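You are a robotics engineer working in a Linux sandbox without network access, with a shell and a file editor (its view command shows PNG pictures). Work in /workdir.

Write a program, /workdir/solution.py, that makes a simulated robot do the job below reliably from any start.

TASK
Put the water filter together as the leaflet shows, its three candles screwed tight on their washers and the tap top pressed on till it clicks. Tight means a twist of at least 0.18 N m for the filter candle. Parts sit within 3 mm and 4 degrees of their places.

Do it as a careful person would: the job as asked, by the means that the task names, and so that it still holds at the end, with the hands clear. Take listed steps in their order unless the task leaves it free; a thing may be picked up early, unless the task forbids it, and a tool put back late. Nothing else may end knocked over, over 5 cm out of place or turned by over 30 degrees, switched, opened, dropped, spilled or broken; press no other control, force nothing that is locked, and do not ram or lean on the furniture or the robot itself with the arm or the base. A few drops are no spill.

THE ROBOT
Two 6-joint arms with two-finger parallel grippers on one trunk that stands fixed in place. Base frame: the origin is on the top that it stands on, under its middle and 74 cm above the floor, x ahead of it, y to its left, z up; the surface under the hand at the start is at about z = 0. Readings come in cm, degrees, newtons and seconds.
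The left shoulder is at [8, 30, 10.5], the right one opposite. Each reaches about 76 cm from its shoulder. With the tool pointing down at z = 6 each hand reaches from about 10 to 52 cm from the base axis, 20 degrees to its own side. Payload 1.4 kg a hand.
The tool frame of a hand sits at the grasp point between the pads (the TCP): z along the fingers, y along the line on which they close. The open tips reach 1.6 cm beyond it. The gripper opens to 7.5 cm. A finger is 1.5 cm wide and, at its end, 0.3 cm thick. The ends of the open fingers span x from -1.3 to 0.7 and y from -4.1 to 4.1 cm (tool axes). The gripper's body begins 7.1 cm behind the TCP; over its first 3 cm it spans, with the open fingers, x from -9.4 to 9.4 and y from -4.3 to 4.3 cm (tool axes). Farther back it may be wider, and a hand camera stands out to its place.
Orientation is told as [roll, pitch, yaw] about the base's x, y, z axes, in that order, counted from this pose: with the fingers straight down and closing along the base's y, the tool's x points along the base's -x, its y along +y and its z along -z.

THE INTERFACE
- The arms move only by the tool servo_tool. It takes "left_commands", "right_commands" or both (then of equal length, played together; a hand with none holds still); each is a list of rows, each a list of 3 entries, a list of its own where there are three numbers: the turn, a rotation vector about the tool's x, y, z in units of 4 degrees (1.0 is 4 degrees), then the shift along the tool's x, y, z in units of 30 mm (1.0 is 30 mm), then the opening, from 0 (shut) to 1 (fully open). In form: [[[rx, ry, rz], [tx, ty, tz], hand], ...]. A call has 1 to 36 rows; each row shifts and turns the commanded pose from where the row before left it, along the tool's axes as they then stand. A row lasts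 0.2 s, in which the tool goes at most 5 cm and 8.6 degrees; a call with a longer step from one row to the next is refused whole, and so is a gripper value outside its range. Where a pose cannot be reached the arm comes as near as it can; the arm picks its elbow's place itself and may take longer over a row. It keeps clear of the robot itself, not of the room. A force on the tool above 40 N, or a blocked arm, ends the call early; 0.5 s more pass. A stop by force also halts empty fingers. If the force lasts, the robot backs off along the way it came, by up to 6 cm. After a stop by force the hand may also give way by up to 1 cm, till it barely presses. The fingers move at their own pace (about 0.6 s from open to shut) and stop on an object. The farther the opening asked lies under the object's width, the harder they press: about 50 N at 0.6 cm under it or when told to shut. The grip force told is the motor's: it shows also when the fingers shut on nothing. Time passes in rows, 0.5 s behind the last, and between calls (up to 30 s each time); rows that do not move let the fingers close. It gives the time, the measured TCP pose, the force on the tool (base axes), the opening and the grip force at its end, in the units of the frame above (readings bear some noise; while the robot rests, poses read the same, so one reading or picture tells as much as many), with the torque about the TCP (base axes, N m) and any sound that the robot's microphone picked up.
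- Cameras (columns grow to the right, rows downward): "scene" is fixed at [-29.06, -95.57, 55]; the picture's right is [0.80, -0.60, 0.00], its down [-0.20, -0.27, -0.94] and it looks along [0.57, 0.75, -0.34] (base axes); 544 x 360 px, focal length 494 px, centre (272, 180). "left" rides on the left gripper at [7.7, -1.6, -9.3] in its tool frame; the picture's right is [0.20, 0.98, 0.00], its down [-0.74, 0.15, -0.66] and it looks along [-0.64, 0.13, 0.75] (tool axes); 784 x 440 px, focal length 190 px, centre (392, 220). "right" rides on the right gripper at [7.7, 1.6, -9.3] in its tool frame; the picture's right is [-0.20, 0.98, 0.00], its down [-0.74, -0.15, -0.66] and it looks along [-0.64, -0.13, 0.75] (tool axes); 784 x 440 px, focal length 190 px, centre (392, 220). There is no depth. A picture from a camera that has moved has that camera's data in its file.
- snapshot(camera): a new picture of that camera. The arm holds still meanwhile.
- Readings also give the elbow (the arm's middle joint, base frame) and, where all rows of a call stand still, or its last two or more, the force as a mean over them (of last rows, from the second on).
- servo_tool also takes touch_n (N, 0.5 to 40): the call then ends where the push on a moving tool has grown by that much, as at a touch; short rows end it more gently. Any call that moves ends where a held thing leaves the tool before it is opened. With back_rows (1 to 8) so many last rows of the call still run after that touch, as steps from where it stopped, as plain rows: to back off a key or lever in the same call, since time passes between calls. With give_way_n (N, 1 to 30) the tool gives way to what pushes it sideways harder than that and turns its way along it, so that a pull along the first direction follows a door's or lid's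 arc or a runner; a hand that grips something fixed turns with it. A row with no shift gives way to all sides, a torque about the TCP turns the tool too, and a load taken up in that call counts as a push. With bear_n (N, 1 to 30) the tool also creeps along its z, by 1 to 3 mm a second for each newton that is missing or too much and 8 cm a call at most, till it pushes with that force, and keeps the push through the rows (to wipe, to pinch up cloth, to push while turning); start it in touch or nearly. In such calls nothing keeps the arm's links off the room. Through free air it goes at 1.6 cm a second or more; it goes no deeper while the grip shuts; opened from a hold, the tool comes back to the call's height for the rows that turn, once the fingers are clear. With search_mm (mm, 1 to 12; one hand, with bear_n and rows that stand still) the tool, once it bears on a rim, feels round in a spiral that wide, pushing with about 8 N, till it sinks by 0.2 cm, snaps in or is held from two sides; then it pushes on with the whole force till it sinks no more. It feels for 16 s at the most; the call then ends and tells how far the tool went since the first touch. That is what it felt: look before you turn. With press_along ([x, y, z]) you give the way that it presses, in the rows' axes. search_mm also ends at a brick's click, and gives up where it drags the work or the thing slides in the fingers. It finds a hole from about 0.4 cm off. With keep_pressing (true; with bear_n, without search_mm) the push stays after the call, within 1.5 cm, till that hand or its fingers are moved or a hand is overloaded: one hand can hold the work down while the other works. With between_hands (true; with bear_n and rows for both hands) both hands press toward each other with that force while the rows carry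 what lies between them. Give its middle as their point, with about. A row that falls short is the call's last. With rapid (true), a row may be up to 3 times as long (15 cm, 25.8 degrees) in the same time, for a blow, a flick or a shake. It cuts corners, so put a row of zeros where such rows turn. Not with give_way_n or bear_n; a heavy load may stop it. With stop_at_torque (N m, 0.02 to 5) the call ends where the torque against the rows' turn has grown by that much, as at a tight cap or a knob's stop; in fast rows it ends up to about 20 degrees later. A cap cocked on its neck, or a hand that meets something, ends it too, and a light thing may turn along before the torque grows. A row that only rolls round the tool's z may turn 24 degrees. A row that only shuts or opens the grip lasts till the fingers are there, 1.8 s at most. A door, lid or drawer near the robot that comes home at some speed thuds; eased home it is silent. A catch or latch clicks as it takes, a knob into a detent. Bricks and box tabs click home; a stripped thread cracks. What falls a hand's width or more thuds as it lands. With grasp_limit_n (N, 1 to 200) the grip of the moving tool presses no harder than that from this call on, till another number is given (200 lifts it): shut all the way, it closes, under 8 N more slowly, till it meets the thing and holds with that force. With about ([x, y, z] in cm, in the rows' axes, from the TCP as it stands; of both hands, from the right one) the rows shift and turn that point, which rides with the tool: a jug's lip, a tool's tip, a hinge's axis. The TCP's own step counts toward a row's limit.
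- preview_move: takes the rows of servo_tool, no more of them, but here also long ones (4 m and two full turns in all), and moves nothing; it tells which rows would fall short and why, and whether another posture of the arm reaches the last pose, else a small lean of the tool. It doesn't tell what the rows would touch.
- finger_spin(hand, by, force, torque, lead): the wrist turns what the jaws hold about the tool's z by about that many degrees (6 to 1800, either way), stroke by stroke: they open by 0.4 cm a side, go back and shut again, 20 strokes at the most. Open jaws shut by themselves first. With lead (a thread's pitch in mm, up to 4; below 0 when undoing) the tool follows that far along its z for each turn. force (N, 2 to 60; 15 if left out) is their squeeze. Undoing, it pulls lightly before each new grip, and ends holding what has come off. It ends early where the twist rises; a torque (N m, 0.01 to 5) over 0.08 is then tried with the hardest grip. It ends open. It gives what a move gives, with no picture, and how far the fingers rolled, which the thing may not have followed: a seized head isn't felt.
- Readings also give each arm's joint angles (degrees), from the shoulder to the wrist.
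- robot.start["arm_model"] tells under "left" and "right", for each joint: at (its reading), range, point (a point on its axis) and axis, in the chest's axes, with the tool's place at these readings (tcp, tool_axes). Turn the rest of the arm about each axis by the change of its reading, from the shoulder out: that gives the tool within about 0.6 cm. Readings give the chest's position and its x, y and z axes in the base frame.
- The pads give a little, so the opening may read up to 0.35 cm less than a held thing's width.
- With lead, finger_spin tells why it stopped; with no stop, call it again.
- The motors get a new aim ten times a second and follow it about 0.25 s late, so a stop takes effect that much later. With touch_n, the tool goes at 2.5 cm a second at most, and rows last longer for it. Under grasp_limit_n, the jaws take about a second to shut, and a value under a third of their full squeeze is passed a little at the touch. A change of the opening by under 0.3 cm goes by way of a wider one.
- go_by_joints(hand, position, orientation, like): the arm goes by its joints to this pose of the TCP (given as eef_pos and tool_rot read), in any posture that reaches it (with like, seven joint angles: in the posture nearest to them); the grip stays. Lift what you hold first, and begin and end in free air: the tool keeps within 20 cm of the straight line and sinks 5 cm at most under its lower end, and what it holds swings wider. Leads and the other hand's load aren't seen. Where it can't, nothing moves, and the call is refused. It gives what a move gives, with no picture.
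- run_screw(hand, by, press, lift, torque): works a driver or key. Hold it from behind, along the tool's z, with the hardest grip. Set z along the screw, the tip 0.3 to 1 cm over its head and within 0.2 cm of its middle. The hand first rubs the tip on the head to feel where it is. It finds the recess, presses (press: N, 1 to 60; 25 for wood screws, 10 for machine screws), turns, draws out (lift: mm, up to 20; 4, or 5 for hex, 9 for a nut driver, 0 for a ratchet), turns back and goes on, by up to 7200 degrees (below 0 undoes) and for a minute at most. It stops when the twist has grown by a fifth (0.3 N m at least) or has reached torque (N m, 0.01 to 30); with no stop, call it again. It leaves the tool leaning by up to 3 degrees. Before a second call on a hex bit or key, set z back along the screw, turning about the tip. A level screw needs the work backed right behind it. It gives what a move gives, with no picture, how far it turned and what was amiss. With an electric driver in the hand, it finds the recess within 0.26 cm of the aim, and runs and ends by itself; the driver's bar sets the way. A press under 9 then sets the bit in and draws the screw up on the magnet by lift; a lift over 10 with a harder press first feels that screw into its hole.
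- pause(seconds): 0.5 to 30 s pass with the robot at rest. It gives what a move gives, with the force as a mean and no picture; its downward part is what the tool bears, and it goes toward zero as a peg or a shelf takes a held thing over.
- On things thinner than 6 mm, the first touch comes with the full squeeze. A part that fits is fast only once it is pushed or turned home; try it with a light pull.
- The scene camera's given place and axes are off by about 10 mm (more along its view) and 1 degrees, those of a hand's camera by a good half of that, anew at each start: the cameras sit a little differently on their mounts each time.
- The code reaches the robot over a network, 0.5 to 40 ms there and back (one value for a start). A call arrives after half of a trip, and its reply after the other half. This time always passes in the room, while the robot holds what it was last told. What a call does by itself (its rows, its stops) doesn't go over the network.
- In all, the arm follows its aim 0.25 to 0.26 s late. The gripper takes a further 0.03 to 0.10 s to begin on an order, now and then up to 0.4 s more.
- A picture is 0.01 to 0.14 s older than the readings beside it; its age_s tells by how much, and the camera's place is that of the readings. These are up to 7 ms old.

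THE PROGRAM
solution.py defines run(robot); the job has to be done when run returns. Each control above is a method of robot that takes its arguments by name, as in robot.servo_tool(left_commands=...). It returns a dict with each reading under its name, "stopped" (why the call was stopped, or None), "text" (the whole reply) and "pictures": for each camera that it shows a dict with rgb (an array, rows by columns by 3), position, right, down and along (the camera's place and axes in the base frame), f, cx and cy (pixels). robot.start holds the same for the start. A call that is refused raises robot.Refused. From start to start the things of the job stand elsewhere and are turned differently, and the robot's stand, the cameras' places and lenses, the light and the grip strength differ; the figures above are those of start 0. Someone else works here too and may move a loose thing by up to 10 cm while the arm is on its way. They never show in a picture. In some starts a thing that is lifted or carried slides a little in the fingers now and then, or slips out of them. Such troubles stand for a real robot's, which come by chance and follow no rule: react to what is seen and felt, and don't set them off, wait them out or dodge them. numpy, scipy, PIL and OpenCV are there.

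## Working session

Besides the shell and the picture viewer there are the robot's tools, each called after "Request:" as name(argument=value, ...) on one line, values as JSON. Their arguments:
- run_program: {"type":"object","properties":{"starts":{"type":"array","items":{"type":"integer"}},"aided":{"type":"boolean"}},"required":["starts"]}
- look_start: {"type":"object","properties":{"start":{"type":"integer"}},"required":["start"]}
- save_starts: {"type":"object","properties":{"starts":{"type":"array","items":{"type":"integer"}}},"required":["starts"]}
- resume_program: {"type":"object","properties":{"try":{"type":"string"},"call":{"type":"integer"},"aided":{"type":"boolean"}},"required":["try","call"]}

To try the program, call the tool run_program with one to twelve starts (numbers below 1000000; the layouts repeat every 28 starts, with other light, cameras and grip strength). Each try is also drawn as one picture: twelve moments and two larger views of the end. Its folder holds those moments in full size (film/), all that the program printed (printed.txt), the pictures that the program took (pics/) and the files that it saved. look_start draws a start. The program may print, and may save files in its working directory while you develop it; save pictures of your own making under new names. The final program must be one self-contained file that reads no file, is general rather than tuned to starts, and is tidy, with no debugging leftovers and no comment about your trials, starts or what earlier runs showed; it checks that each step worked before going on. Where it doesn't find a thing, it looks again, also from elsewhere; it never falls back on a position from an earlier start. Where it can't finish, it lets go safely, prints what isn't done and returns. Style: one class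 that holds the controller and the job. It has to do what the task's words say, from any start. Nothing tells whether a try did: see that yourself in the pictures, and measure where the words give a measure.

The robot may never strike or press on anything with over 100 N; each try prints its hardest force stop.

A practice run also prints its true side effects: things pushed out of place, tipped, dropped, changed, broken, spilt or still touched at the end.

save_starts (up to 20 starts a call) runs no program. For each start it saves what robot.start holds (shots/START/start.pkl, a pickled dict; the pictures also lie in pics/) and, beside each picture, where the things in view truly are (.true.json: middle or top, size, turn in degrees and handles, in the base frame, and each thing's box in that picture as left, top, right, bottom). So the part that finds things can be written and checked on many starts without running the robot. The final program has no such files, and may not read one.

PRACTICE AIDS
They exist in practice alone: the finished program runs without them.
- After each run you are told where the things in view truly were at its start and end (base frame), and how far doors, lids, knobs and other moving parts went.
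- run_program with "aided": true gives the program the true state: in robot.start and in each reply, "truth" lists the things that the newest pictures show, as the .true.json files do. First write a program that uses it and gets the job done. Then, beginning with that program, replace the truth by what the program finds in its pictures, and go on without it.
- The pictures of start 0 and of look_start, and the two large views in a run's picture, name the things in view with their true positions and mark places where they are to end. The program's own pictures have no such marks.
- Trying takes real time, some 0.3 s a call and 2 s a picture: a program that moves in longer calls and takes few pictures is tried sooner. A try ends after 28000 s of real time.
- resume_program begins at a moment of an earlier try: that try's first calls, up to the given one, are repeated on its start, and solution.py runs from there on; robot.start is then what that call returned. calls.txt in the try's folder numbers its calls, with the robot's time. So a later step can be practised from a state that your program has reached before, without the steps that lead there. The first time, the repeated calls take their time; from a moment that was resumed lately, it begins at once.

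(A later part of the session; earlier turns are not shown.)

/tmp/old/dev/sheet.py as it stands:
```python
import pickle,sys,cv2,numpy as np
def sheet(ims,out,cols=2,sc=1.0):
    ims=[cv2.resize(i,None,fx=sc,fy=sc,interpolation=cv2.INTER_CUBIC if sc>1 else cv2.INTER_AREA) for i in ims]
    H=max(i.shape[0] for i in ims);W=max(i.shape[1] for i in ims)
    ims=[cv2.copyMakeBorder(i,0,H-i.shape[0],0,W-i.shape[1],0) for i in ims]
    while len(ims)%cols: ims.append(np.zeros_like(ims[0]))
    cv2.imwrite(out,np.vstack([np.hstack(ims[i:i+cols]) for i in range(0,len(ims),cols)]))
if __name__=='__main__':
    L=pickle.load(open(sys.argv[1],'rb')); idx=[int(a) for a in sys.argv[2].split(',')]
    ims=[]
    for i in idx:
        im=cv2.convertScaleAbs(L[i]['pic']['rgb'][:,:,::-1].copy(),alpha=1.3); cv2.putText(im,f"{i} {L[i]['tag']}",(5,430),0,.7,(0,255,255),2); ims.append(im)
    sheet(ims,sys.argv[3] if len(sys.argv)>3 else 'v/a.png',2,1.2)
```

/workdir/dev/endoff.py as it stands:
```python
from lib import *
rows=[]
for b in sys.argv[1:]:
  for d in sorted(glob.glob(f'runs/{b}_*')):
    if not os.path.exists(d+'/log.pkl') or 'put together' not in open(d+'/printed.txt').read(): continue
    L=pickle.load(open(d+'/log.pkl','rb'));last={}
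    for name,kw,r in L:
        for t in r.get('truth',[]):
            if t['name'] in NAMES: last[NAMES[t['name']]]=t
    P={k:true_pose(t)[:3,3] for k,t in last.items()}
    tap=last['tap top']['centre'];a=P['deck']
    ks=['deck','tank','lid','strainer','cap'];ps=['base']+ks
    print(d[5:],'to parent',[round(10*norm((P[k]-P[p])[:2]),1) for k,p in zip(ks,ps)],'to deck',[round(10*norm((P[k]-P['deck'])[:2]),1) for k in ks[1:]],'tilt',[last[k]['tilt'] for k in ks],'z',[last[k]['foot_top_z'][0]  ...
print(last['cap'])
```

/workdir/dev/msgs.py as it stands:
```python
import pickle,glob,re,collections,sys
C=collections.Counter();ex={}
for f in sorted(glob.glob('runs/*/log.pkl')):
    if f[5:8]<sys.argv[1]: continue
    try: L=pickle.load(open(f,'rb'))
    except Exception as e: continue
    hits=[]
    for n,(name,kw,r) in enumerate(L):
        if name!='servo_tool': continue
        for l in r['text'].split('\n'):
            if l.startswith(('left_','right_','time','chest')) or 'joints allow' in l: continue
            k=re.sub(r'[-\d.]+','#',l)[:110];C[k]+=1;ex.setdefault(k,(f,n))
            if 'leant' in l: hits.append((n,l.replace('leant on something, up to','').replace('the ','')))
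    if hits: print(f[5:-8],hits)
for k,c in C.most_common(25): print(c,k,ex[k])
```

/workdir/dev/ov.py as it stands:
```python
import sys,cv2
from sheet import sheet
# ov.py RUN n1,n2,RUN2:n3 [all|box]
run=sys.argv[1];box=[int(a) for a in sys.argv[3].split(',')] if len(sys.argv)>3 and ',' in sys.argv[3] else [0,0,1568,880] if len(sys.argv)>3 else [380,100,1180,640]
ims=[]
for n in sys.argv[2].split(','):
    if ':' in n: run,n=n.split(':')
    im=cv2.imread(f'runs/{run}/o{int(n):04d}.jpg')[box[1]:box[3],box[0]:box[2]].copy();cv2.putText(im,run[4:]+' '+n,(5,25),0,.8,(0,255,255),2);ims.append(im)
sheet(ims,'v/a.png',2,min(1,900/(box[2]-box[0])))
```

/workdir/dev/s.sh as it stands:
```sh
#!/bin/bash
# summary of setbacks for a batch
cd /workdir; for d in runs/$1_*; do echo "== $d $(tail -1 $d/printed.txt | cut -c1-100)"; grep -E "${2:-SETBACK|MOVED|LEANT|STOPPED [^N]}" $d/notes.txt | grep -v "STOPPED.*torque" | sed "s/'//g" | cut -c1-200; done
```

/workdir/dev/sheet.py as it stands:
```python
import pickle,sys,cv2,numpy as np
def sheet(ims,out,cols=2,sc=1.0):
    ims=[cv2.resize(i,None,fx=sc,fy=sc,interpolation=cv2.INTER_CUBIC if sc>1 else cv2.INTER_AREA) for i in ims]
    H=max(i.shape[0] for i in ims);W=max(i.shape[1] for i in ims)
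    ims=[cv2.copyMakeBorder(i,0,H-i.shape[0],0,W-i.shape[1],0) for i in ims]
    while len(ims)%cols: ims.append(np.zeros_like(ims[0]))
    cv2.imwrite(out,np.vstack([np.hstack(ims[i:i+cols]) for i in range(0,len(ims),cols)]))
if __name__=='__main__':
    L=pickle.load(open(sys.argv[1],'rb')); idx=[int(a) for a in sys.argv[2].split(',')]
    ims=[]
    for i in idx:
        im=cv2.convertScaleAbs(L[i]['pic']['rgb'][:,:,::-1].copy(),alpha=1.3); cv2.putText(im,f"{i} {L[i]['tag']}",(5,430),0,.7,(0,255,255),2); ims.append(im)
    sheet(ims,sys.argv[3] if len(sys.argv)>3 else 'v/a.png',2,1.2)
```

Request:
run_program(starts=[90,91,92,93,94,96,99,76], aided=true)

```text
start 90: the program ran to its end; ended at 876 s after 563 calls; force stops 0; side effects: none; picture: runs/036_start90/film.png
truly, at the start (base frame, cm): water filter base middle [39.7, 5.0, 8.8], turned -90.0 degrees; candle deck middle [26.0, 34.8, 2.1], turned 169.0 degrees; sealing washer middle [33.0, -12.3, 0.4], turned -128.0 degrees; upper tank middle [51.5, 27.9, 5.6], turned 43.0 degrees; filter lid middle [30.5, -25.5, 1.4], turned -90.0 degrees; strainer cup middle [49.4, -10.1, 1.4], turned 6.0 degrees; filler cap middle [47.3, -26.5, 1.5], turned 116.0 degrees; tap top middle [17.8, -16.5, 1.6], turned 34.0 degrees; filter candle middle [29.5, 19.1, 4.2], turned 61.0 degrees; filter candle middle [17.0, 8.7, 4.2], turned -106.0 degrees; filter candle middle [18.2, 17.1, 4.2], turned -61.0 degrees; idli mould middle [46.5, -42.3, 2.1], turned -110.0 degrees; idli mould middle [30.0, -43.3, 2.1], turned -55.0 degrees; water filter leaflet middle [66.4, -13.4, 13.3], turned -90.0 degrees; steamer hood middle [51.0, -60.0, 8.8], turned -90.0 degrees; idli mould middle [27.9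, -59.0, 2.1], turned -90.0 degrees
truly, at the end (base frame, cm): water filter base middle [39.4, 5.7, 8.8], turned -95.0 degrees; candle deck middle [40.8, 6.3, 17.4], turned 25.0 degrees; upper tank middle [41.3, 5.5, 22.0], turned 5.0 degrees; filter lid middle [41.3, 5.6, 28.3], turned -61.0 degrees; strainer cup middle [41.3, 5.5, 29.3], turned 31.0 degrees; filler cap middle [41.3, 5.5, 31.5], turned 151.0 degrees; tap top middle [29.0, 6.6, 8.7], turned 83.0 degrees; filter candle middle [42.9, 1.7, 21.4], turned 53.0 degrees; filter candle middle [37.0, 5.9, 21.4], turned -19.0 degrees; filter candle middle [43.6, 8.9, 21.4], turned 6.0 degrees; idli mould middle [30.0, -43.3, 2.1], turned -55.0 degrees; idli mould middle [27.9, -59.0, 2.1], turned -90.0 degrees; idli mould middle [46.5, -42.3, 2.1], turned -110.0 degrees; steamer hood middle [51.0, -60.0, 8.8], turned -90.0 degrees; post knob middle [23.0, -72.0, 1.1], turned -90.0 degrees
The water filter is put together.

start 91: the program ran to its end; ended at 1349 s after 813 calls; force stops 0; side effects: none; picture: runs/036_start91/film.png
truly, at the start (base frame, cm): water filter base middle [39.7, 5.0, 8.8], turned -90.0 degrees; tap seal middle [54.2, -5.7, 1.3], turned -69.0 degrees; candle deck middle [32.3, 35.9, 2.1], turned -96.0 degrees; sealing washer middle [34.6, 19.6, 0.4], turned 80.0 degrees; sealing washer middle [29.5, -12.0, 0.4], turned 99.0 degrees; sealing washer middle [14.4, -13.5, 0.4], turned 125.0 degrees; upper tank middle [53.0, 24.7, 5.6], turned -5.0 degrees; filter lid middle [30.5, -25.5, 1.4], turned -90.0 degrees; strainer cup middle [40.9, -9.8, 1.4], turned -88.0 degrees; filler cap middle [47.5, -25.4, 1.5], turned -62.0 degrees; tap top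 middle [54.8, 11.4, 1.6], turned -179.0 degrees; filter candle middle [18.2, 6.2, 4.2], turned 41.0 degrees; filter candle middle [25.1, 20.9, 4.2], turned -149.0 degrees; filter candle middle [9.9, 1.1, 4.2], turned 124.0 degrees; idli mould middle [46.5, -42.3, 2.1], turned -110.0 degrees; idli mould middle [30.0, -43.3, 2.1], turned -55.0 degrees
truly, at the end (base frame, cm): water filter base middle [39.6, 5.6, 8.8], turned -95.0 degrees; candle deck middle [40.9, 4.7, 17.4], turned 144.0 degrees; sealing washer middle [37.2, 5.9, 16.8], turned 115.0 degrees; sealing washer middle [43.2, 1.7, 16.8], turned 114.0 degrees; upper tank middle [41.5, 5.4, 22.0], turned -49.0 degrees; filter lid middle [41.5, 5.5, 28.3], turned -60.0 degrees; strainer cup middle [41.5, 5.5, 29.3], turned -99.0 degrees; filler cap middle [41.4, 5.5, 31.5], turned -2.0 degrees; tap top middle [29.3, 6.6, 8.7], turned -134.0 degrees; filter candle middle [43.1, 1.6, 21.4], turned 70.0 degrees; filter candle middle [43.9, 8.8, 21.4], turned 148.0 degrees; filter candle middle [37.2, 5.9, 21.4], turned -170.0 degrees; idli mould middle [30.0, -43.3, 2.1], turned -55.0 degrees; idli mould middle [27.9, -59.0, 2.1], turned -90.0 degrees; idli mould middle [46.5, -42.3, 2.1], turned -110.0 degrees; steamer hood middle [51.0, -60.0, 8.8], turned -90.0 degrees
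The water filter is put together.

start 92: the program ran to its end; ended at 1050 s after 633 calls; force stops 0; side effects: none; picture: runs/036_start92/film.png
truly, at the start (base frame, cm): water filter base middle [40.0, 2.8, 8.8], turned -90.0 degrees; candle deck middle [32.9, 34.5, 2.1], turned -90.0 degrees; sealing washer middle [7.9, -10.1, 0.4], turned 63.0 degrees; upper tank middle [55.6, 29.2, 5.6], turned -71.0 degrees; filter lid middle [30.5, -25.5, 1.4], turned -90.0 degrees; strainer cup middle [49.7, -12.8, 1.4], turned -89.0 degrees; filler cap middle [48.5, -26.8, 1.5], turned -72.0 degrees; tap top middle [8.4, -3.7, 1.6], turned 149.0 degrees; filter candle middle [22.8, 16.6, 4.2], turned -4.0 degrees; filter candle middle [15.5, 23.0, 4.2], turned -152.0 degrees; filter candle middle [18.5, -0.4, 4.2], turned 62.0 degrees; idli mould middle [46.5, -42.3, 2.1], turned -110.0 degrees; idli mould middle [30.0, -43.3, 2.1], turned -55.0 degrees; water filter leaflet middle [66.9, -15.0, 13.3], turned -90.0 degrees; steamer hood middle [51.0, -60.0, 8.8], turned -90.0 degrees; idli mould middle [27.9, -59.0, 2.1], turned -90.0 degrees
truly, at the end (base frame, cm): water filter base middle [39.9, 3.2, 8.8], turned -93.0 degrees; candle deck middle [42.6, 3.1, 17.4], turned -94.0 degrees; upper tank middle [41.8, 3.1, 22.0], turned -93.0 degrees; filter lid middle [41.8, 3.2, 28.3], turned -63.0 degrees; strainer cup middle [41.8, 3.2, 29.3], turned -43.0 degrees; filler cap middle [41.7, 3.2, 31.5], turned -25.0 degrees; filter candle middle [44.1, 6.6, 21.4], turned -63.0 degrees; filter candle middle [43.6, -0.6, 21.4], turned 130.0 degrees; filter candle middle [37.5, 3.4, 21.4], turned -153.0 degrees; idli mould middle [30.0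, -43.3, 2.1], turned -55.0 degrees; idli mould middle [27.9, -59.0, 2.1], turned -90.0 degrees; idli mould middle [46.5, -42.3, 2.1], turned -110.0 degrees; steamer hood middle [51.0, -60.0, 8.8], turned -90.0 degrees; post knob middle [23.0, -72.0, 1.1], turned -90.0 degrees
The water filter is put together.

start 93: the program ran to its end; ended at 878 s after 561 calls; force stops 0; side effects: none; picture: runs/036_start93/film.png
truly, at the start (base frame, cm): water filter base middle [40.8, 2.8, 8.8], turned -94.0 degrees; tap seal middle [24.8, -0.5, 1.3], turned 14.0 degrees; candle deck middle [25.9, 34.6, 2.1], turned -165.0 degrees; sealing washer middle [35.9, -15.1, 0.4], turned 28.0 degrees; sealing washer middle [20.1, 1.2, 0.4], turned 178.0 degrees; sealing washer middle [22.6, -7.8, 0.4], turned -140.0 degrees; upper tank middle [56.5, 29.5, 5.6], turned -162.0 degrees; filter lid middle [21.7, -24.0, 1.4], turned -94.0 degrees; strainer cup middle [50.0, -14.7, 1.4], turned -94.0 degrees; filler cap middle [46.7, -25.3, 1.5], turned 176.0 degrees; tap top middle [12.8, 0.4, 1.6], turned 59.0 degrees; filter candle middle [24.4, 18.4, 4.2], turned -80.0 degrees; filter candle middle [41.6, 21.5, 4.2], turned -97.0 degrees; filter candle middle [15.8, 15.6, 4.2], turned -49.0 degrees; idli mould middle [46.5, -42.3, 2.1], turned -110.0 degrees; idli mould middle [30.0, -43.3, 2.1], turned -55.0 degrees
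truly, at the end (base frame, cm): water filter base middle [40.6, 3.2, 8.8], turned -98.0 degrees; candle deck middle [41.8, 2.2, 17.4], turned 141.0 degrees; upper tank middle [42.5, 2.9, 22.0], turned 173.0 degrees; filter lid middle [42.4, 3.0, 28.3], turned -57.0 degrees; strainer cup middle [42.5, 2.9, 29.3], turned -75.0 degrees; filler cap middle [42.4, 2.9, 31.5], turned -151.0 degrees; tap top middle [30.3, 4.7, 8.7], turned 153.0 degrees; filter candle middle [38.2, 3.6, 21.4], turned -145.0 degrees; filter candle middle [45.0, 6.2, 21.4], turned -148.0 degrees; filter candle middle [43.9, -1.0, 21.4], turned -107.0 degrees; idli mould middle [30.0, -43.3, 2.1], turned -55.0 degrees; idli mould middle [27.9, -59.0, 2.1], turned -90.0 degrees; idli mould middle [46.5, -42.3, 2.1], turned -110.0 degrees; steamer hood middle [51.0, -60.0, 8.8], turned -90.0 degrees
The water filter is put together.

start 94: the program ran to its end; ended at 964 s after 643 calls; force stops 0; side effects: none; picture: runs/036_start94/film.png
truly, at the start (base frame, cm): water filter base middle [39.7, 0.0, 8.8], turned -90.0 degrees; tap seal middle [54.1, -2.8, 1.3], turned 34.0 degrees; candle deck middle [34.4, 30.2, 2.1], turned -94.0 degrees; sealing washer middle [14.7, -16.2, 0.4], turned 106.0 degrees; sealing washer middle [10.9, 4.4, 0.4], turned 38.0 degrees; sealing washer middle [22.9, -8.2, 0.4], turned 80.0 degrees; upper tank middle [65.2, 14.5, 5.6], turned -9.0 degrees; filter lid middle [31.3, -30.5, 1.4], turned -90.0 degrees; strainer cup middle [47.4, -17.8, 1.4], turned -57.0 degrees; filler cap middle [48.1, -30.8, 1.5], turned -104.0 degrees; tap top middle [37.9, -17.5, 1.6], turned -79.0 degrees; filter candle middle [21.1, 5.8, 4.2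], turned -50.0 degrees; filter candle middle [44.8, 15.6, 4.2], turned 166.0 degrees; filter candle middle [25.3, 14.0, 4.2], turned -65.0 degrees; idli mould middle [46.5, -47.3, 2.1], turned -110.0 degrees; idli mould middle [30.0, -48.3, 2.1], turned -55.0 degrees
truly, at the end (base frame, cm): water filter base middle [39.5, 1.0, 8.8], turned -100.0 degrees; candle deck middle [42.2, 0.6, 17.4], turned -100.0 degrees; upper tank middle [41.4, 0.7, 22.0], turned -39.0 degrees; filter lid middle [41.5, 0.8, 28.3], turned -54.0 degrees; strainer cup middle [41.4, 0.7, 29.3], turned -31.0 degrees; filler cap middle [41.4, 0.8, 31.5], turned -64.0 degrees; tap top middle [29.3, 2.8, 8.7], turned -93.0 degrees; filter candle middle [37.2, 1.5, 21.4], turned -18.0 degrees; filter candle middle [44.1, 3.9, 21.4], turned -44.0 degrees; idli mould middle [30.0, -48.3, 2.1], turned -55.0 degrees; idli mould middle [27.9, -64.0, 2.1], turned -90.0 degrees; idli mould middle [46.5, -47.3, 2.1], turned -110.0 degrees
The water filter is put together.

start 96: the program ran to its end; ended at 923 s after 602 calls; force stops 0; side effects: none; picture: runs/036_start96/film.png
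truly, at the start (base frame, cm): water filter base middle [41.8, 4.8, 8.8], turned -94.0 degrees; candle deck middle [32.6, 33.3, 2.1], turned -86.0 degrees; sealing washer middle [40.9, -11.5, 0.4], turned 49.0 degrees; upper tank middle [55.3, 28.8, 5.6], turned 166.0 degrees; filter lid middle [30.5, -25.5, 1.4], turned -90.0 degrees; strainer cup middle [50.0, -10.9, 1.4], turned -91.0 degrees; filler cap middle [48.3, -23.7, 1.5], turned -7.0 degrees; tap top middle [16.2, -23.0, 1.6], turned 67.0 degrees; filter candle middle [22.8, -7.6, 4.2], turned -50.0 degrees; filter candle middle [16.0, 17.9, 4.2], turned 155.0 degrees; idli mould middle [46.5, -42.3, 2.1], turned -110.0 degrees; idli mould middle [30.0, -43.3, 2.1], turned -55.0 degrees; water filter leaflet middle [66.9, -15.0, 13.3], turned -90.0 degrees; steamer hood middle [51.0, -60.0, 8.8], turned -90.0 degrees; idli mould middle [27.9, -59.0, 2.1], turned -90.0 degrees
truly, at the end (base frame, cm): water filter base middle [42.0, 6.3, 8.8], turned -106.0 degrees; candle deck middle [44.6, 5.6, 17.4], turned -106.0 degrees; upper tank middle [43.8, 5.9, 22.0], turned 130.0 degrees; filter lid middle [43.8, 5.9, 28.3], turned -59.0 degrees; strainer cup middle [43.8, 5.9, 29.3], turned -116.0 degrees; filler cap middle [43.8, 5.9, 31.5], turned 62.0 degrees; tap top middle [32.0, 9.1, 8.7], turned 103.0 degrees; filter candle middle [39.7, 7.0, 21.4], turned -33.0 degrees; filter candle middle [44.8, 1.8, 21.4], turned 85.0 degrees; filter candle middle [46.8, 8.8, 21.4], turned 4.0 degrees; idli mould middle [30.0, -43.3, 2.1], turned -55.0 degrees; idli mould middle [27.9, -59.0, 2.1], turned -90.0 degrees; idli mould middle [46.5, -42.3, 2.1], turned -110.0 degrees; steamer hood middle [51.0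, -60.0, 8.8], turned -90.0 degrees
The water filter is put together.

start 99: the program ran to its end; ended at 897 s after 577 calls; force stops 0; side effects: none; picture: runs/036_start99/film.png
truly, at the start (base frame, cm): water filter base middle [39.7, 5.0, 8.8], turned -90.0 degrees; candle deck middle [33.8, 34.2, 2.1], turned -89.0 degrees; sealing washer middle [36.6, -9.6, 0.4], turned 50.0 degrees; sealing washer middle [27.5, -8.9, 0.4], turned -63.0 degrees; upper tank middle [62.3, 24.4, 5.6], turned -88.0 degrees; filter lid middle [30.5, -25.5, 1.4], turned -90.0 degrees; strainer cup middle [49.1, -12.8, 1.4], turned 88.0 degrees; filler cap middle [48.9, -24.3, 1.5], turned -82.0 degrees; tap top middle [20.8, -5.6, 1.6], turned -61.0 degrees; filter candle middle [19.3, 32.9, 4.2], turned 63.0 degrees; filter candle middle [30.7, 19.2, 4.2], turned 110.0 degrees; idli mould middle [46.5, -42.3, 2.1], turned -110.0 degrees; idli mould middle [30.0, -43.3, 2.1], turned -55.0 degrees; water filter leaflet middle [66.9, -15.0, 13.3], turned -90.0 degrees; steamer hood middle [51.0, -60.0, 8.8], turned -90.0 degrees; idli mould middle [27.9, -59.0, 2.1], turned -90.0 degrees
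truly, at the end (base frame, cm): water filter base middle [39.6, 5.1, 8.8], turned -90.0 degrees; candle deck middle [42.3, 5.1, 17.4], turned -91.0 degrees; upper tank middle [41.5, 5.2, 22.0], turned -112.0 degrees; filter lid middle [41.6, 5.2, 28.3], turned -60.0 degrees; strainer cup middle [41.6, 5.2, 29.3], turned 108.0 degrees; filler cap middle [41.6, 5.2, 31.5], turned -16.0 degrees; tap top middle [29.2, 5.2, 8.7], turned -41.0 degrees; filter candle middle [37.2, 5.2, 21.4], turned -11.0 degrees; filter candle middle [43.5, 1.5, 21.4], turned 82.0 degrees; filter candle middle [43.6, 8.7, 21.4], turned 123.0 degrees; idli mould middle [30.0, -43.3, 2.1], turned -55.0 degrees; idli mould middle [27.9, -59.0, 2.1], turned -90.0 degrees; idli mould middle [46.5, -42.3, 2.1], turned -110.0 degrees; steamer hood middle [51.0, -60.0, 8.8], turned -90.0 degrees
The water filter is put together.

start 76: the program ran to its end; ended at 975 s after 629 calls; force stops 0; side effects: none; picture: runs/036_start76/film.png
truly, at the start (base frame, cm): water filter base middle [39.7, 5.0, 8.8], turned -90.0 degrees; candle deck middle [28.5, 35.3, 2.1], turned -1.0 degrees; sealing washer middle [14.4, 10.0, 0.4], turned -13.0 degrees; sealing washer middle [22.7, -0.2, 0.4], turned -74.0 degrees; sealing washer middle [23.7, -11.3, 0.4], turned -36.0 degrees; upper tank middle [56.5, 36.1, 5.6], turned -169.0 degrees; filter lid middle [23.9, -24.4, 1.4], turned -88.0 degrees; strainer cup middle [49.6, -11.9, 1.4], turned -104.0 degrees; filler cap middle [47.8, -24.5, 1.5], turned -21.0 degrees; tap top middle [45.3, 18.7, 1.6], turned -15.0 degrees; filter candle middle [15.6, -3.2, 4.2], turned 101.0 degrees; filter candle middle [13.6, 21.6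, 4.2], turned -71.0 degrees; filter candle middle [33.7, 19.3, 4.2], turned -176.0 degrees; idli mould middle [46.5, -42.3, 2.1], turned -110.0 degrees; idli mould middle [30.0, -43.3, 2.1], turned -55.0 degrees; water filter leaflet middle [66.9, -15.0, 13.3], turned -90.0 degrees
truly, at the end (base frame, cm): water filter base middle [36.8, 5.9, 8.8], turned -100.0 degrees; candle deck middle [39.5, 5.4, 17.4], turned -100.0 degrees; upper tank middle [38.7, 5.6, 22.0], turned 135.0 degrees; filter lid middle [38.8, 5.6, 28.3], turned -48.0 degrees; filler cap middle [38.8, 5.6, 31.5], turned 18.0 degrees; tap top middle [26.6, 7.7, 8.7], turned 11.0 degrees; filter candle middle [34.5, 6.3, 21.4], turned -135.0 degrees; filter candle middle [41.4, 8.8, 21.4], turned 164.0 degrees; idli mould middle [30.0, -43.3, 2.1], turned -55.0 degrees; idli mould middle [27.9, -59.0, 2.1], turned -90.0 degrees; idli mould middle [46.5, -42.3, 2.1], turned -110.0 degrees; steamer hood middle [51.0, -60.0, 8.8], turned -90.0 degrees
The water filter is put together.
```

```bash
cd /workdir && dev/s.sh 036; python3 dev/msgs.py 036; python3 dev/endoff.py 036
```

```text
== runs/036_start76 The water filter is put together.
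139 SETBACK the washer is not where it was [place, fetch, pick, come_near, confirm]
152 MOVED water filter base [39.7, 5.0, 8.8] [37.5, 5.4, 8.8] -90.0 -92.0 0 ([34.91, 8.21, 31.06], [21.28, -42.74, 35.39])
153 SETBACK the base is not where it was [place, hover, come_near, confirm]
478 SETBACK the tank is not where it was [place, hover, come_near, confirm]
493 SETBACK the tank is not where it was [place, insert, line_up, confirm]
511 SETBACK the tank is not where it was [place, insert, line_up, confirm]
576 SETBACK the strainer has slipped out of the fingers [place, fetch, pick, settle, slide, play]
== runs/036_start90 The water filter is put together.
265 SETBACK the candle is not where it was [place, fetch, pick, come_near, confirm]
== runs/036_start91 The water filter is put together.
40 SETBACK no free path for the right hand [place, fetch, set_down, hover, come_near, go]
49 SETBACK the seal needs another grip [place]
73 SETBACK the left hand was held up [place, fetch, pick, insist_on_arrival]
256 SETBACK no free path for the left hand [place, fetch, study, inspect, go]
601 SETBACK the tank does not go in [place, insert]
635 SETBACK the tank does not go in [place, insert]
665 SETBACK the tank does not go in [place, insert]
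672 servo_tool HEARD None STOPPED stopped in row 1 (left hand): the held thing left the tool; the commanded pose is now the measured one
672 SETBACK the left hand was stopped (stopped in row 1 (left hand): the held thing left the tool; the commanded pose is now the measured one) [recover, set_down, lower]
676 SETBACK the tank is not where it was [place, hover, come_near, confirm]
680 SETBACK the tank is not where it was [place, hover, come_near, confirm]
689 MOVED upper tank [48.6, 30.1, 5.6] [49.0, 31.3, 5.6] -8.0 -8.0 0 ([46.32, 21.51, 11.3], [21.41, -42.73, 35.32])
784 SETBACK the cap needs another grip [place]
== runs/036_start92 The water filter is put together.
83 SETBACK the deck has slipped out of the fingers [place, fetch, pick, settle, slide, play]
204 servo_tool HEARD None STOPPED stopped in row 12 (left hand): the held thing left the tool; the commanded pose is now the measured one
204 SETBACK the candle has slipped out of the fingers [place, hover, come_near, go, play]
581 SETBACK the strainer needs another grip [place]
== runs/036_start93 The water filter is put together.
257 SETBACK the candle is not where it was [place, fetch, pick, come_near, confirm]
267 SETBACK the candle is not where it was [place, fetch, study]
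== runs/036_start94 The water filter is put together.
162 SETBACK the candle is not where it was [place, fetch, study]
168 SETBACK the candle is not where it was [place, fetch, study]
174 SETBACK the candle is not where it was [place, fetch, study]
180 SETBACK the candle is not where it was [place, fetch, study]
190 SETBACK the candle is not where it was [place, fetch, study]
196 SETBACK the candle is not where it was [place, fetch, study]
543 SETBACK does not sit right []
== runs/036_start96 The water filter is put together.
== runs/036_start99 The water filter is put together.
549 SETBACK the cap needs another grip [place]
25 stopped in row # (left hand): the torque grew by the amount asked; the commanded pose is now the measured one ('runs/036_start76/log.pkl', 256)
8 heard: snap ('runs/036_start76/log.pkl', 63)
2 stopped in row # (left hand): the held thing left the tool; the commanded pose is now the measured one ('runs/036_start91/log.pkl', 672)
036_start76 to parent [np.float64(1.6), np.float64(0.6), np.float64(1.0), np.float64(1.0), np.float64(1.0)] to deck [np.float64(0.6), np.float64(1.1), np.float64(2.0), np.float64(1.1)] tilt [0, 0, 0, 0, 0] z [15.3, 16.4, 26.9, 27.9, 30.0]
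036_start90 to parent [np.float64(0.5), np.float64(1.8), np.float64(1.0), np.float64(1.0), np.float64(0.0)] to deck [np.float64(1.8), np.float64(1.6), np.float64(1.8), np.float64(1.8)] tilt [0, 0, 0, 0, 0] z [15.3, 16.4, 26.9, 27.9, 30.0]
036_start91 to parent [np.float64(1.0), np.float64(1.4), np.float64(1.0), np.float64(0.0), np.float64(1.0)] to deck [np.float64(1.4), np.float64(2.0), np.float64(2.0), np.float64(1.6)] tilt [0, 0, 0, 0, 0] z [15.3, 16.4, 26.9, 27.9, 30.0]
036_start92 to parent [np.float64(1.2), np.float64(0.6), np.float64(1.0), np.float64(0.0), np.float64(1.0)] to deck [np.float64(0.6), np.float64(0.4), np.float64(0.4), np.float64(1.1)] tilt [0, 0, 0, 0, 0] z [15.3, 16.4, 26.9, 27.9, 30.0]
036_start93 to parent [np.float64(1.5), np.float64(2.1), np.float64(1.4), np.float64(1.4), np.float64(1.0)] to deck [np.float64(2.1), np.float64(2.0), np.float64(2.1), np.float64(1.2)] tilt [0, 0, 0, 0, 0] z [15.3, 16.4, 26.9, 27.9, 30.0]
036_start94 to parent [np.float64(1.6), np.float64(0.4), np.float64(1.4), np.float64(1.4), np.float64(1.0)] to deck [np.float64(0.4), np.float64(1.1), np.float64(0.4), np.float64(0.6)] tilt [0, 0, 0, 0, 0] z [15.3, 16.4, 26.9, 27.9, 30.0]
036_start96 to parent [np.float64(1.1), np.float64(0.9), np.float64(0.0), np.float64(0.0), np.float64(0.0)] to deck [np.float64(0.9), np.float64(0.9), np.float64(0.9), np.float64(0.9)] tilt [0, 0, 0, 0, 0] z [15.3, 16.4, 26.9, 27.9, 30.0]
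036_start99 to parent [np.float64(1.1), np.float64(0.9), np.float64(1.0), np.float64(0.0), np.float64(0.0)] to deck [np.float64(0.9), np.float64(1.3), np.float64(1.3), np.float64(1.3)] tilt [0, 0, 0, 0, 0] z [15.3, 16.4, 26.9, 27.9, 30.0]
{'name': 'filler cap', 'centre': [41.6, 5.2, 31.5], 'size': [8.2, 8.2, 3.0], 'yaw': -16.0, 'tilt': 0, 'foot_top_z': [30.0, 33.0]}
```

```bash
cd /workdir && awk '$1>=150 && $1<=215' runs/036_start94/notes.txt | cut -c1-230; grep -n "MISHAP\|TIPPED" runs/036_start94/notes.txt | cut -c1-220
```

```text
151 look left deck n85 sh0.92 col1.00 sur0 m29:0.91 ok; washer n16 sh1.00 col0.99 sur1 ok; washer n44 sh1.00 col0.97 sur2 ok
151 hover washer est [-0.09  0.06  1.97] [ 0.5  0.1 -0.2] sig [0.03 0.05 0.04] true [-0.16  0.11  1.9 ] 2 0 F [1.3, -1.8, 1.6]
152 hover washer est [-0.02 -0.    2.39] [-0.   0.1 -0.2] sig [0.04 0.06 0.05] true [-0.08  0.06  2.4 ] 1 0 F [-1.3, 1.7, -2.1]
153 lower washer est [-0.02  0.01  0.63] [0.3 0.1 0. ] sig [0.06 0.07 0.06] true [-0.08  0.06  0.6 ] 2 0 F [0.1, -1.0, -0.5] 0.7 0
154 lower washer est [-0.   -0.01 -0.04] [-0.  0.  0.] sig [0.07 0.08 0.07] true [-0.08  0.06 -0.  ] 1 0 F [-0.1, -0.3, 1.7] -0.35 0
158 look left deck n88 sh0.93 col0.99 sur1 m28:0.93 ok; washer n14 sh1.00 col0.99 sur1 ok; washer n8 sh1.00 col0.98 sur0 ok; washer n24 sh0.96 col1.00 sur1 ok
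158 seated washer est [-0.   -0.06 -0.09] [ 0.8  1.1 -0. ] sig [0.05 0.13 0.11] true [-0.08  0.06 -0.  ] 0 0 F [-1.9, 1.9, -1.4]
158 STEP candle t 244.6 cpu 29
160 MISHAP base None n90 sh0.56 col0.98 sur2 m7:0.60 BAD -> n122 sh0.73 col0.98 sur2 m12:0.59 ok [-0.08  0.   -0.23] [ 0.2  0.4 -3.4]
160 look left deck n38 sh0.57 col1.00 sur1 BAD; candle n116 sh0.87 col0.96 sur5 ok
162 look left candle n113 sh0.81 col0.96 sur2 ok
162 SETBACK the candle is not where it was ['place', 'fetch', 'study']
164 look left deck n48 sh0.54 col1.00 sur0 BAD; base n157 sh0.70 col0.97 sur2 m18:0.11 BAD
166 look left deck n39 sh0.57 col1.00 sur1 BAD; candle n114 sh0.87 col0.96 sur2 ok
168 look left candle n99 sh0.83 col0.94 sur1 ok
168 SETBACK the candle is not where it was ['place', 'fetch', 'study']
170 look left deck n30 sh0.18 col1.00 sur1 BAD
172 look left candle n114 sh0.90 col0.96 sur2 ok
174 look left candle n113 sh0.84 col0.96 sur1 ok
174 SETBACK the candle is not where it was ['place', 'fetch', 'study']
176 look left deck n43 sh0.57 col1.00 sur0 BAD
178 look left candle n112 sh0.87 col0.94 sur1 ok
180 look left deck n34 sh0.57 col1.00 sur1 BAD; candle n115 sh0.87 col0.95 sur1 ok
180 SETBACK the candle is not where it was ['place', 'fetch', 'study']
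182 look left deck n41 sh0.60 col1.00 sur0 BAD; candle n91 sh0.77 col0.95 sur1 ok
184 look left deck n42 sh0.55 col1.00 sur2 BAD; candle n98 sh0.82 col0.94 sur0 ok
186 look left deck n39 sh0.57 col1.00 sur1 BAD; candle n104 sh0.85 col0.95 sur1 ok
186 STUDY candle up 0.68 next down 1.44 dist 18 along 0.06 (0, 166.0)
188 look left candle n99 sh0.82 col0.97 sur1 ok
190 look left deck n32 sh0.53 col1.00 sur0 BAD; candle n104 sh0.80 col0.96 sur1 ok
190 SETBACK the candle is not where it was ['place', 'fetch', 'study']
192 look left deck n38 sh0.50 col1.00 sur0 BAD; candle n87 sh0.82 col0.96 sur0 ok
194 look left deck n39 sh0.57 col1.00 sur1 BAD; candle n112 sh0.89 col0.96 sur1 ok
196 look left candle n113 sh0.88 col0.94 sur1 ok
196 SETBACK the candle is not where it was ['place', 'fetch', 'study']
198 look left deck n37 sh0.46 col1.00 sur1 BAD
200 look left candle n114 sh0.88 col0.96 sur1 ok
202 look left deck n36 sh0.52 col1.00 sur0 BAD; candle n120 sh0.74 col0.97 sur1 ok; lid n9 sh1.00 col0.60 sur1 BAD
202 STUDY candle up 0.9 next down 1.61 dist 16 along 0.21 (0, 166.0)
204 look left deck n38 sh0.56 col1.00 sur1 BAD; candle n115 sh0.88 col0.97 sur2 ok
206 look left candle n120 sh0.82 col0.96 sur1 ok
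206 STUDY candle up 1.69 next down 3.12 dist 16 along 0.2 (0, 166.0)
206 plan candle [44.1 16.1  0. ] left 1.73  tilt 48 yaw -20 
208 look left deck n22 sh0.24 col1.00 sur0 BAD; candle n121 sh0.87 col0.97 sur0 ok; cap n23 sh0.74 col0.60 sur1 BAD
210 look left deck n18 sh0.00 col1.00 sur0 BAD; candle n137 sh0.84 col0.98 sur1 ok; cap n8 sh0.36 col0.36 sur0 BAD
213 shut 2.67 59.2 [1.0, 0.3, 1.6] tip 7.06 [([44.8, 15.6, 4.2], 0)]
214 MISS 1.34 [-1.1, 1.5, -2.7]
215 look left deck n22 sh0.31 col1.00 sur1 BAD; candle n119 sh0.81 col0.97 sur1 ok; cap n23 sh0.80 col0.53 sur2 BAD
122:160 MISHAP base None n90 sh0.56 col0.98 sur2 m7:0.60 BAD -> n122 sh0.73 col0.98 sur2 m12:0.59 ok [-0.08  0.   -0.23] [ 0.2  0.4 -3.4]
410:547 MISHAP tank deck n74 sh0.63 col1.00 sur14 ok -> n73 sh0.73 col1.00 sur1 ok [ 0.46  0.27 -0.15] [ 0.  -2.   0.3]
```

```bash
cd /workdir && awk '$1>=556 && $1<=612' runs/036_start91/notes.txt | cut -c1-200
```

```text
557 look left candle n69 sh0.81 col0.95 sur13 ok
559 look left candle n95 sh0.84 col0.97 sur4 ok
559 STEP tank t 920.8 cpu 111
559 plan tank [56.  26.7  0. ] left 1.66  tilt 56 yaw -10 
561 look left deck n10 sh0.53 col1.00 sur0 BAD
563 look left 
565 look left tank n92 sh0.80 col0.99 sur3 ok; base n12 sh0.59 col1.00 sur0 BAD
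567 shut 0.37 53.5 [-0.5, -0.3, 0.7] tip 9.37 [([56.9, 26.3, 5.6], 0)]
568 MISS 1.8 [0.8, -0.5, -1.1]
569 look left tank n102 sh0.78 col1.00 sur5 ok; base n10 sh0.18 col1.00 sur0 BAD
571 look left tank n107 sh0.59 col1.00 sur24 BAD
573 look left tank n74 sh0.48 col1.00 sur5 BAD
573 hover tank est [-0.24 -0.13  1.26] [-0.4  0.9  0.2] sig [0.09 0.05 0.06] true [ 0.19 -0.04  1.  ] 1 0 F [0.7, -0.1, 0.4]
574 hover tank est [-0.12  0.03  1.29] [ 0.   0.6 -0. ] sig [0.09 0.07 0.07] true [ 0.41 -0.01  1.  ] 1 0 F [0.3, -0.9, -0.7]
575 hover tank est [-0.13  0.02  1.3 ] [ 0.1  0.7 -0. ] sig [0.09 0.07 0.07] true [ 0.41 -0.01  1.1 ] 1 0 F [-0.4, 0.0, -1.7]
577 lower tank est [0.07 0.07 0.85] [-0.1 -0.9 -0.1] sig [0.1  0.08 0.09] true [0.35 0.07 0.4 ] 3 0 F [0.1, -0.4, 0.1] 0.32 0
578 lower tank est [0.35 0.05 0.96] [ 0.1 -1.4 -0.3] sig [0.1  0.09 0.09] true [0.65 0.17 0.4 ] 3 0 F [-0.4, 0.7, -1.8] 0.32 0.3
579 lower tank est [0.42 0.06 1.01] [-0.  -1.5 -0.2] sig [0.1  0.09 0.09] true [0.65 0.17 0.4 ] 3 0 F [0.7, 0.5, -1.3] 0.32 0.5
580 look left tank n76 sh0.47 col1.00 sur6 BAD
582 look left tank n80 sh0.46 col1.00 sur12 BAD
582 hover tank est [0.06 0.03 1.88] [ 0.1 -0.7 -0.2] sig [0.09 0.05 0.06] true [0.43 0.13 1.4 ] 3 0 F [-0.5, 1.8, -4.2]
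583 lower tank est [0.26 0.11 0.91] [ 0.2 -0.9  0.3] sig [0.09 0.07 0.07] true [0.57 0.11 0.4 ] 3 0 F [-0.1, 0.4, -0.3] 0.32 0
584 lower tank est [0.3  0.16 0.93] [ 0.1 -1.1  0.3] sig [0.09 0.08 0.08] true [0.57 0.11 0.4 ] 3 0 F [-0.1, 0.9, -1.5] 0.32 0.3
585 lower tank est [0.3  0.08 0.98] [-0.3 -1.2  0.1] sig [0.1  0.08 0.08] true [0.52 0.19 0.5 ] 3 0 F [-0.4, 0.5, -1.3] 0.32 0.5
586 look left tank n76 sh0.49 col1.00 sur7 BAD
588 look left tank n79 sh0.44 col1.00 sur11 BAD
588 hover tank est [-0.01  0.08  1.72] [-0.1 -0.3  0.1] sig [0.09 0.05 0.06] true [0.38 0.21 1.4 ] 2 0 F [0.6, -0.4, -0.1]
589 lower tank est [0.22 0.11 0.92] [-0.1 -0.9  0.1] sig [0.09 0.07 0.07] true [0.57 0.11 0.5 ] 3 0 F [0.0, -0.6, -0.1] 0.32 0
590 lower tank est [0.47 0.25 0.96] [ 0.3 -1.3 -0.1] sig [0.1  0.08 0.08] true [0.76 0.37 0.4 ] 3 0 F [0.9, 0.2, -1.6] 0.32 0.3
591 lower tank est [0.38 0.13 0.99] [-0.2 -1.4  0. ] sig [0.1  0.08 0.08] true [0.65 0.17 0.5 ] 3 0 F [0.1, 1.4, -1.5] 0.32 0.5
592 look left tank n77 sh0.48 col1.00 sur8 BAD
594 look left tank n77 sh0.50 col1.00 sur10 BAD
594 hover tank est [-0.    0.18  1.72] [-0.1 -0.4  0. ] sig [0.09 0.05 0.06] true [0.38 0.21 1.3 ] 2 0 F [-0.7, 0.3, -2.0]
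595 hover tank est [0.06 0.18 1.69] [-0.1 -0.4  0. ] sig [0.09 0.05 0.06] true [0.46 0.27 1.3 ] 2 0 F [1.0, -1.1, -0.1]
596 hover tank est [0.06 0.14 1.62] [-0.  -0.1  0. ] sig [0.09 0.06 0.07] true [0.52 0.19 1.3 ] 2 0 F [-0.7, 0.0, -2.7]
598 lower tank est [0.37 0.02 0.91] [-0. -1. -0.] sig [0.09 0.08 0.08] true [0.65 0.17 0.5 ] 3 0 F [0.5, -0.3, -0.3] 0.32 0
599 lower tank est [0.46 0.11 0.93] [ 0.2 -1.3 -0.1] sig [0.1  0.08 0.08] true [0.79 0.15 0.4 ] 3 0 F [0.1, -0.2, 0.0] 0.32 0.3
600 lower tank est [0.48 0.07 0.96] [ 0.1 -1.4 -0.1] sig [0.1  0.08 0.09] true [0.79 0.15 0.4 ] 3 0 F [0.9, 0.1, -0.4] 0.32 0.5
601 look left tank n76 sh0.45 col1.00 sur8 BAD
601 SETBACK the tank does not go in ['place', 'insert']
603 look left tank n90 sh0.55 col1.00 sur19 BAD
605 look left tank n107 sh0.57 col1.00 sur30 BAD
607 look left tank n71 sh0.45 col1.00 sur8 BAD
607 hover tank est [-0.06 -0.03  1.39] [0.  0.6 0.2] sig [0.09 0.05 0.06] true [ 0.41 -0.01  1.1 ] 1 0 F [0.2, -1.1, -0.5]
608 lower tank est [ 0.17 -0.01  0.9 ] [-0.2 -0.8  0.2] sig [0.09 0.07 0.08] true [0.49 0.05 0.4 ] 3 0 F [-1.0, -0.3, 1.1] 0.32 0
609 lower tank est [0.37 0.12 0.94] [ 0.4 -1.3 -0. ] sig [0.1  0.08 0.08] true [0.65 0.17 0.4 ] 3 0 F [0.9, 0.1, -2.0] 0.32 0.3
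610 lower tank est [0.29 0.16 0.97] [ 0.1 -1.4  0.2] sig [0.1  0.08 0.08] true [0.6  0.25 0.4 ] 3 0 F [-0.1, -0.3, -1.0] 0.32 0.5
611 look left tank n78 sh0.46 col1.00 sur8 BAD
```

```bash
cd /workdir && cat dev/lk.py; ls runs/036_start94/lk_* runs/036_start91/lk_* runs/036_start76/lk_* | tr '\n' ' '; python3 dev/ov.py 036_start91 569,571,573,605
```

```text
from lib import *
# lk.py RUN:n ... replays saved looks with the present code
ims=[]
for a in sys.argv[1:]:
    run,n=a.split(':');st,hand,pic,truth=pickle.load(open(f'runs/{run}/lk_{int(n):04d}.pkl','rb'))
    job=FilterAssembly.__new__(FilterAssembly);vars(job).update(st);job.room=None
    def note(w,*b):
        if w=='mishap': print('   MISHAP',b[0].kind,fs(b[1]),fs(b[2]),b[2].motion[:3],b[2].motion[3:]/DEG)
        if w=='try': print('   try',b[1].kind,b[2],fs(b[3]))
    job.note=note
    for p in job.parts:p.missed=min(p.missed,p.parent is None)
    t=time.time();v=job.look(hand,pic)
    print(a,'; '.join(f'{p.kind}{"!"*p.missed} '+fs(v.fits[p.at]) for p in job.parts if v.fits.get(p.at)),round(time.time()-t,2))
    ims.append(draw(job,v)[:700,200:1368])
sheet(ims,'v/a.png',2,.75)
runs/036_start76/lk_0135.pkl runs/036_start76/lk_0137.pkl runs/036_start76/lk_0139.pkl runs/036_start76/lk_0145.pkl runs/036_start76/lk_0151.pkl runs/036_start76/lk_0153.pkl runs/036_start76/lk_0474.pkl runs/036_start76/lk_0476.pkl runs/036_start76/lk_0478.pkl runs/036_start76/lk_0484.pkl runs/036_start76/lk_0491.pkl runs/036_start76/lk_0493.pkl runs/036_start76/lk_0505.pkl runs/036_start76/lk_0509.pkl runs/036_start76/lk_0511.pkl runs/036_start76/lk_0567.pkl runs/036_start76/lk_0569.pkl runs/036_start76/lk_0571.pkl runs/036_start91/lk_0031.pkl runs/036_start91/lk_0033.pkl runs/036_start91/lk_0040.pkl runs/036_start91/lk_0042.pkl runs/036_start91/lk_0044.pkl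 runs/036_start91/lk_0049.pkl runs/036_start91/lk_0064.pkl runs/036_start91/lk_0068.pkl runs/036_start91/lk_0070.pkl runs/036_start91/lk_0248.pkl runs/036_start91/lk_0254.pkl runs/036_start91/lk_0256.pkl runs/036_start91/lk_0592.pkl runs/036_start91/lk_0594.pkl runs/036_start91/lk_0601.pkl runs/036_start91/lk_0626.pkl runs/036_start91/lk_0628.pkl runs/036_start91/lk_0635.pkl runs/036_start91/lk_0659.pkl runs/036_start91/lk_0661.pkl runs/036_start91/lk_0665.pkl runs/036_start91/lk_0667.pkl runs/036_start91/lk_0669.pkl runs/036_start91/lk_0671.pkl runs/036_start91/lk_0674.pkl runs/036_start91/lk_0676.pkl runs/036_start91/lk_0678.pkl runs/036_start91/lk_0680.pkl runs/036_start91/lk_0777.pkl runs/036_start91/lk_0779.pkl runs/036_start91/lk_0784.pkl runs/036_start94/lk_0158.pkl runs/036_start94/lk_0160.pkl runs/036_start94/lk_0162.pkl runs/036_start94/lk_0164.pkl runs/036_start94/lk_0166.pkl runs/036_start94/lk_0168.pkl runs/036_start94/lk_0170.pkl runs/036_start94/lk_0172.pkl runs/036_start94/lk_0174.pkl runs/036_start94/lk_0176.pkl runs/036_start94/lk_0178.pkl runs/036_start94/lk_0180.pkl runs/036_start94/lk_0186.pkl runs/036_start94/lk_0188.pkl runs/036_start94/lk_0190.pkl runs/036_start94/lk_0192.pkl runs/036_start94/lk_0194.pkl runs/036_start94/lk_0196.pkl runs/036_start94/lk_0539.pkl runs/036_start94/lk_0541.pkl runs/036_start94/lk_0543.pkl 
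```

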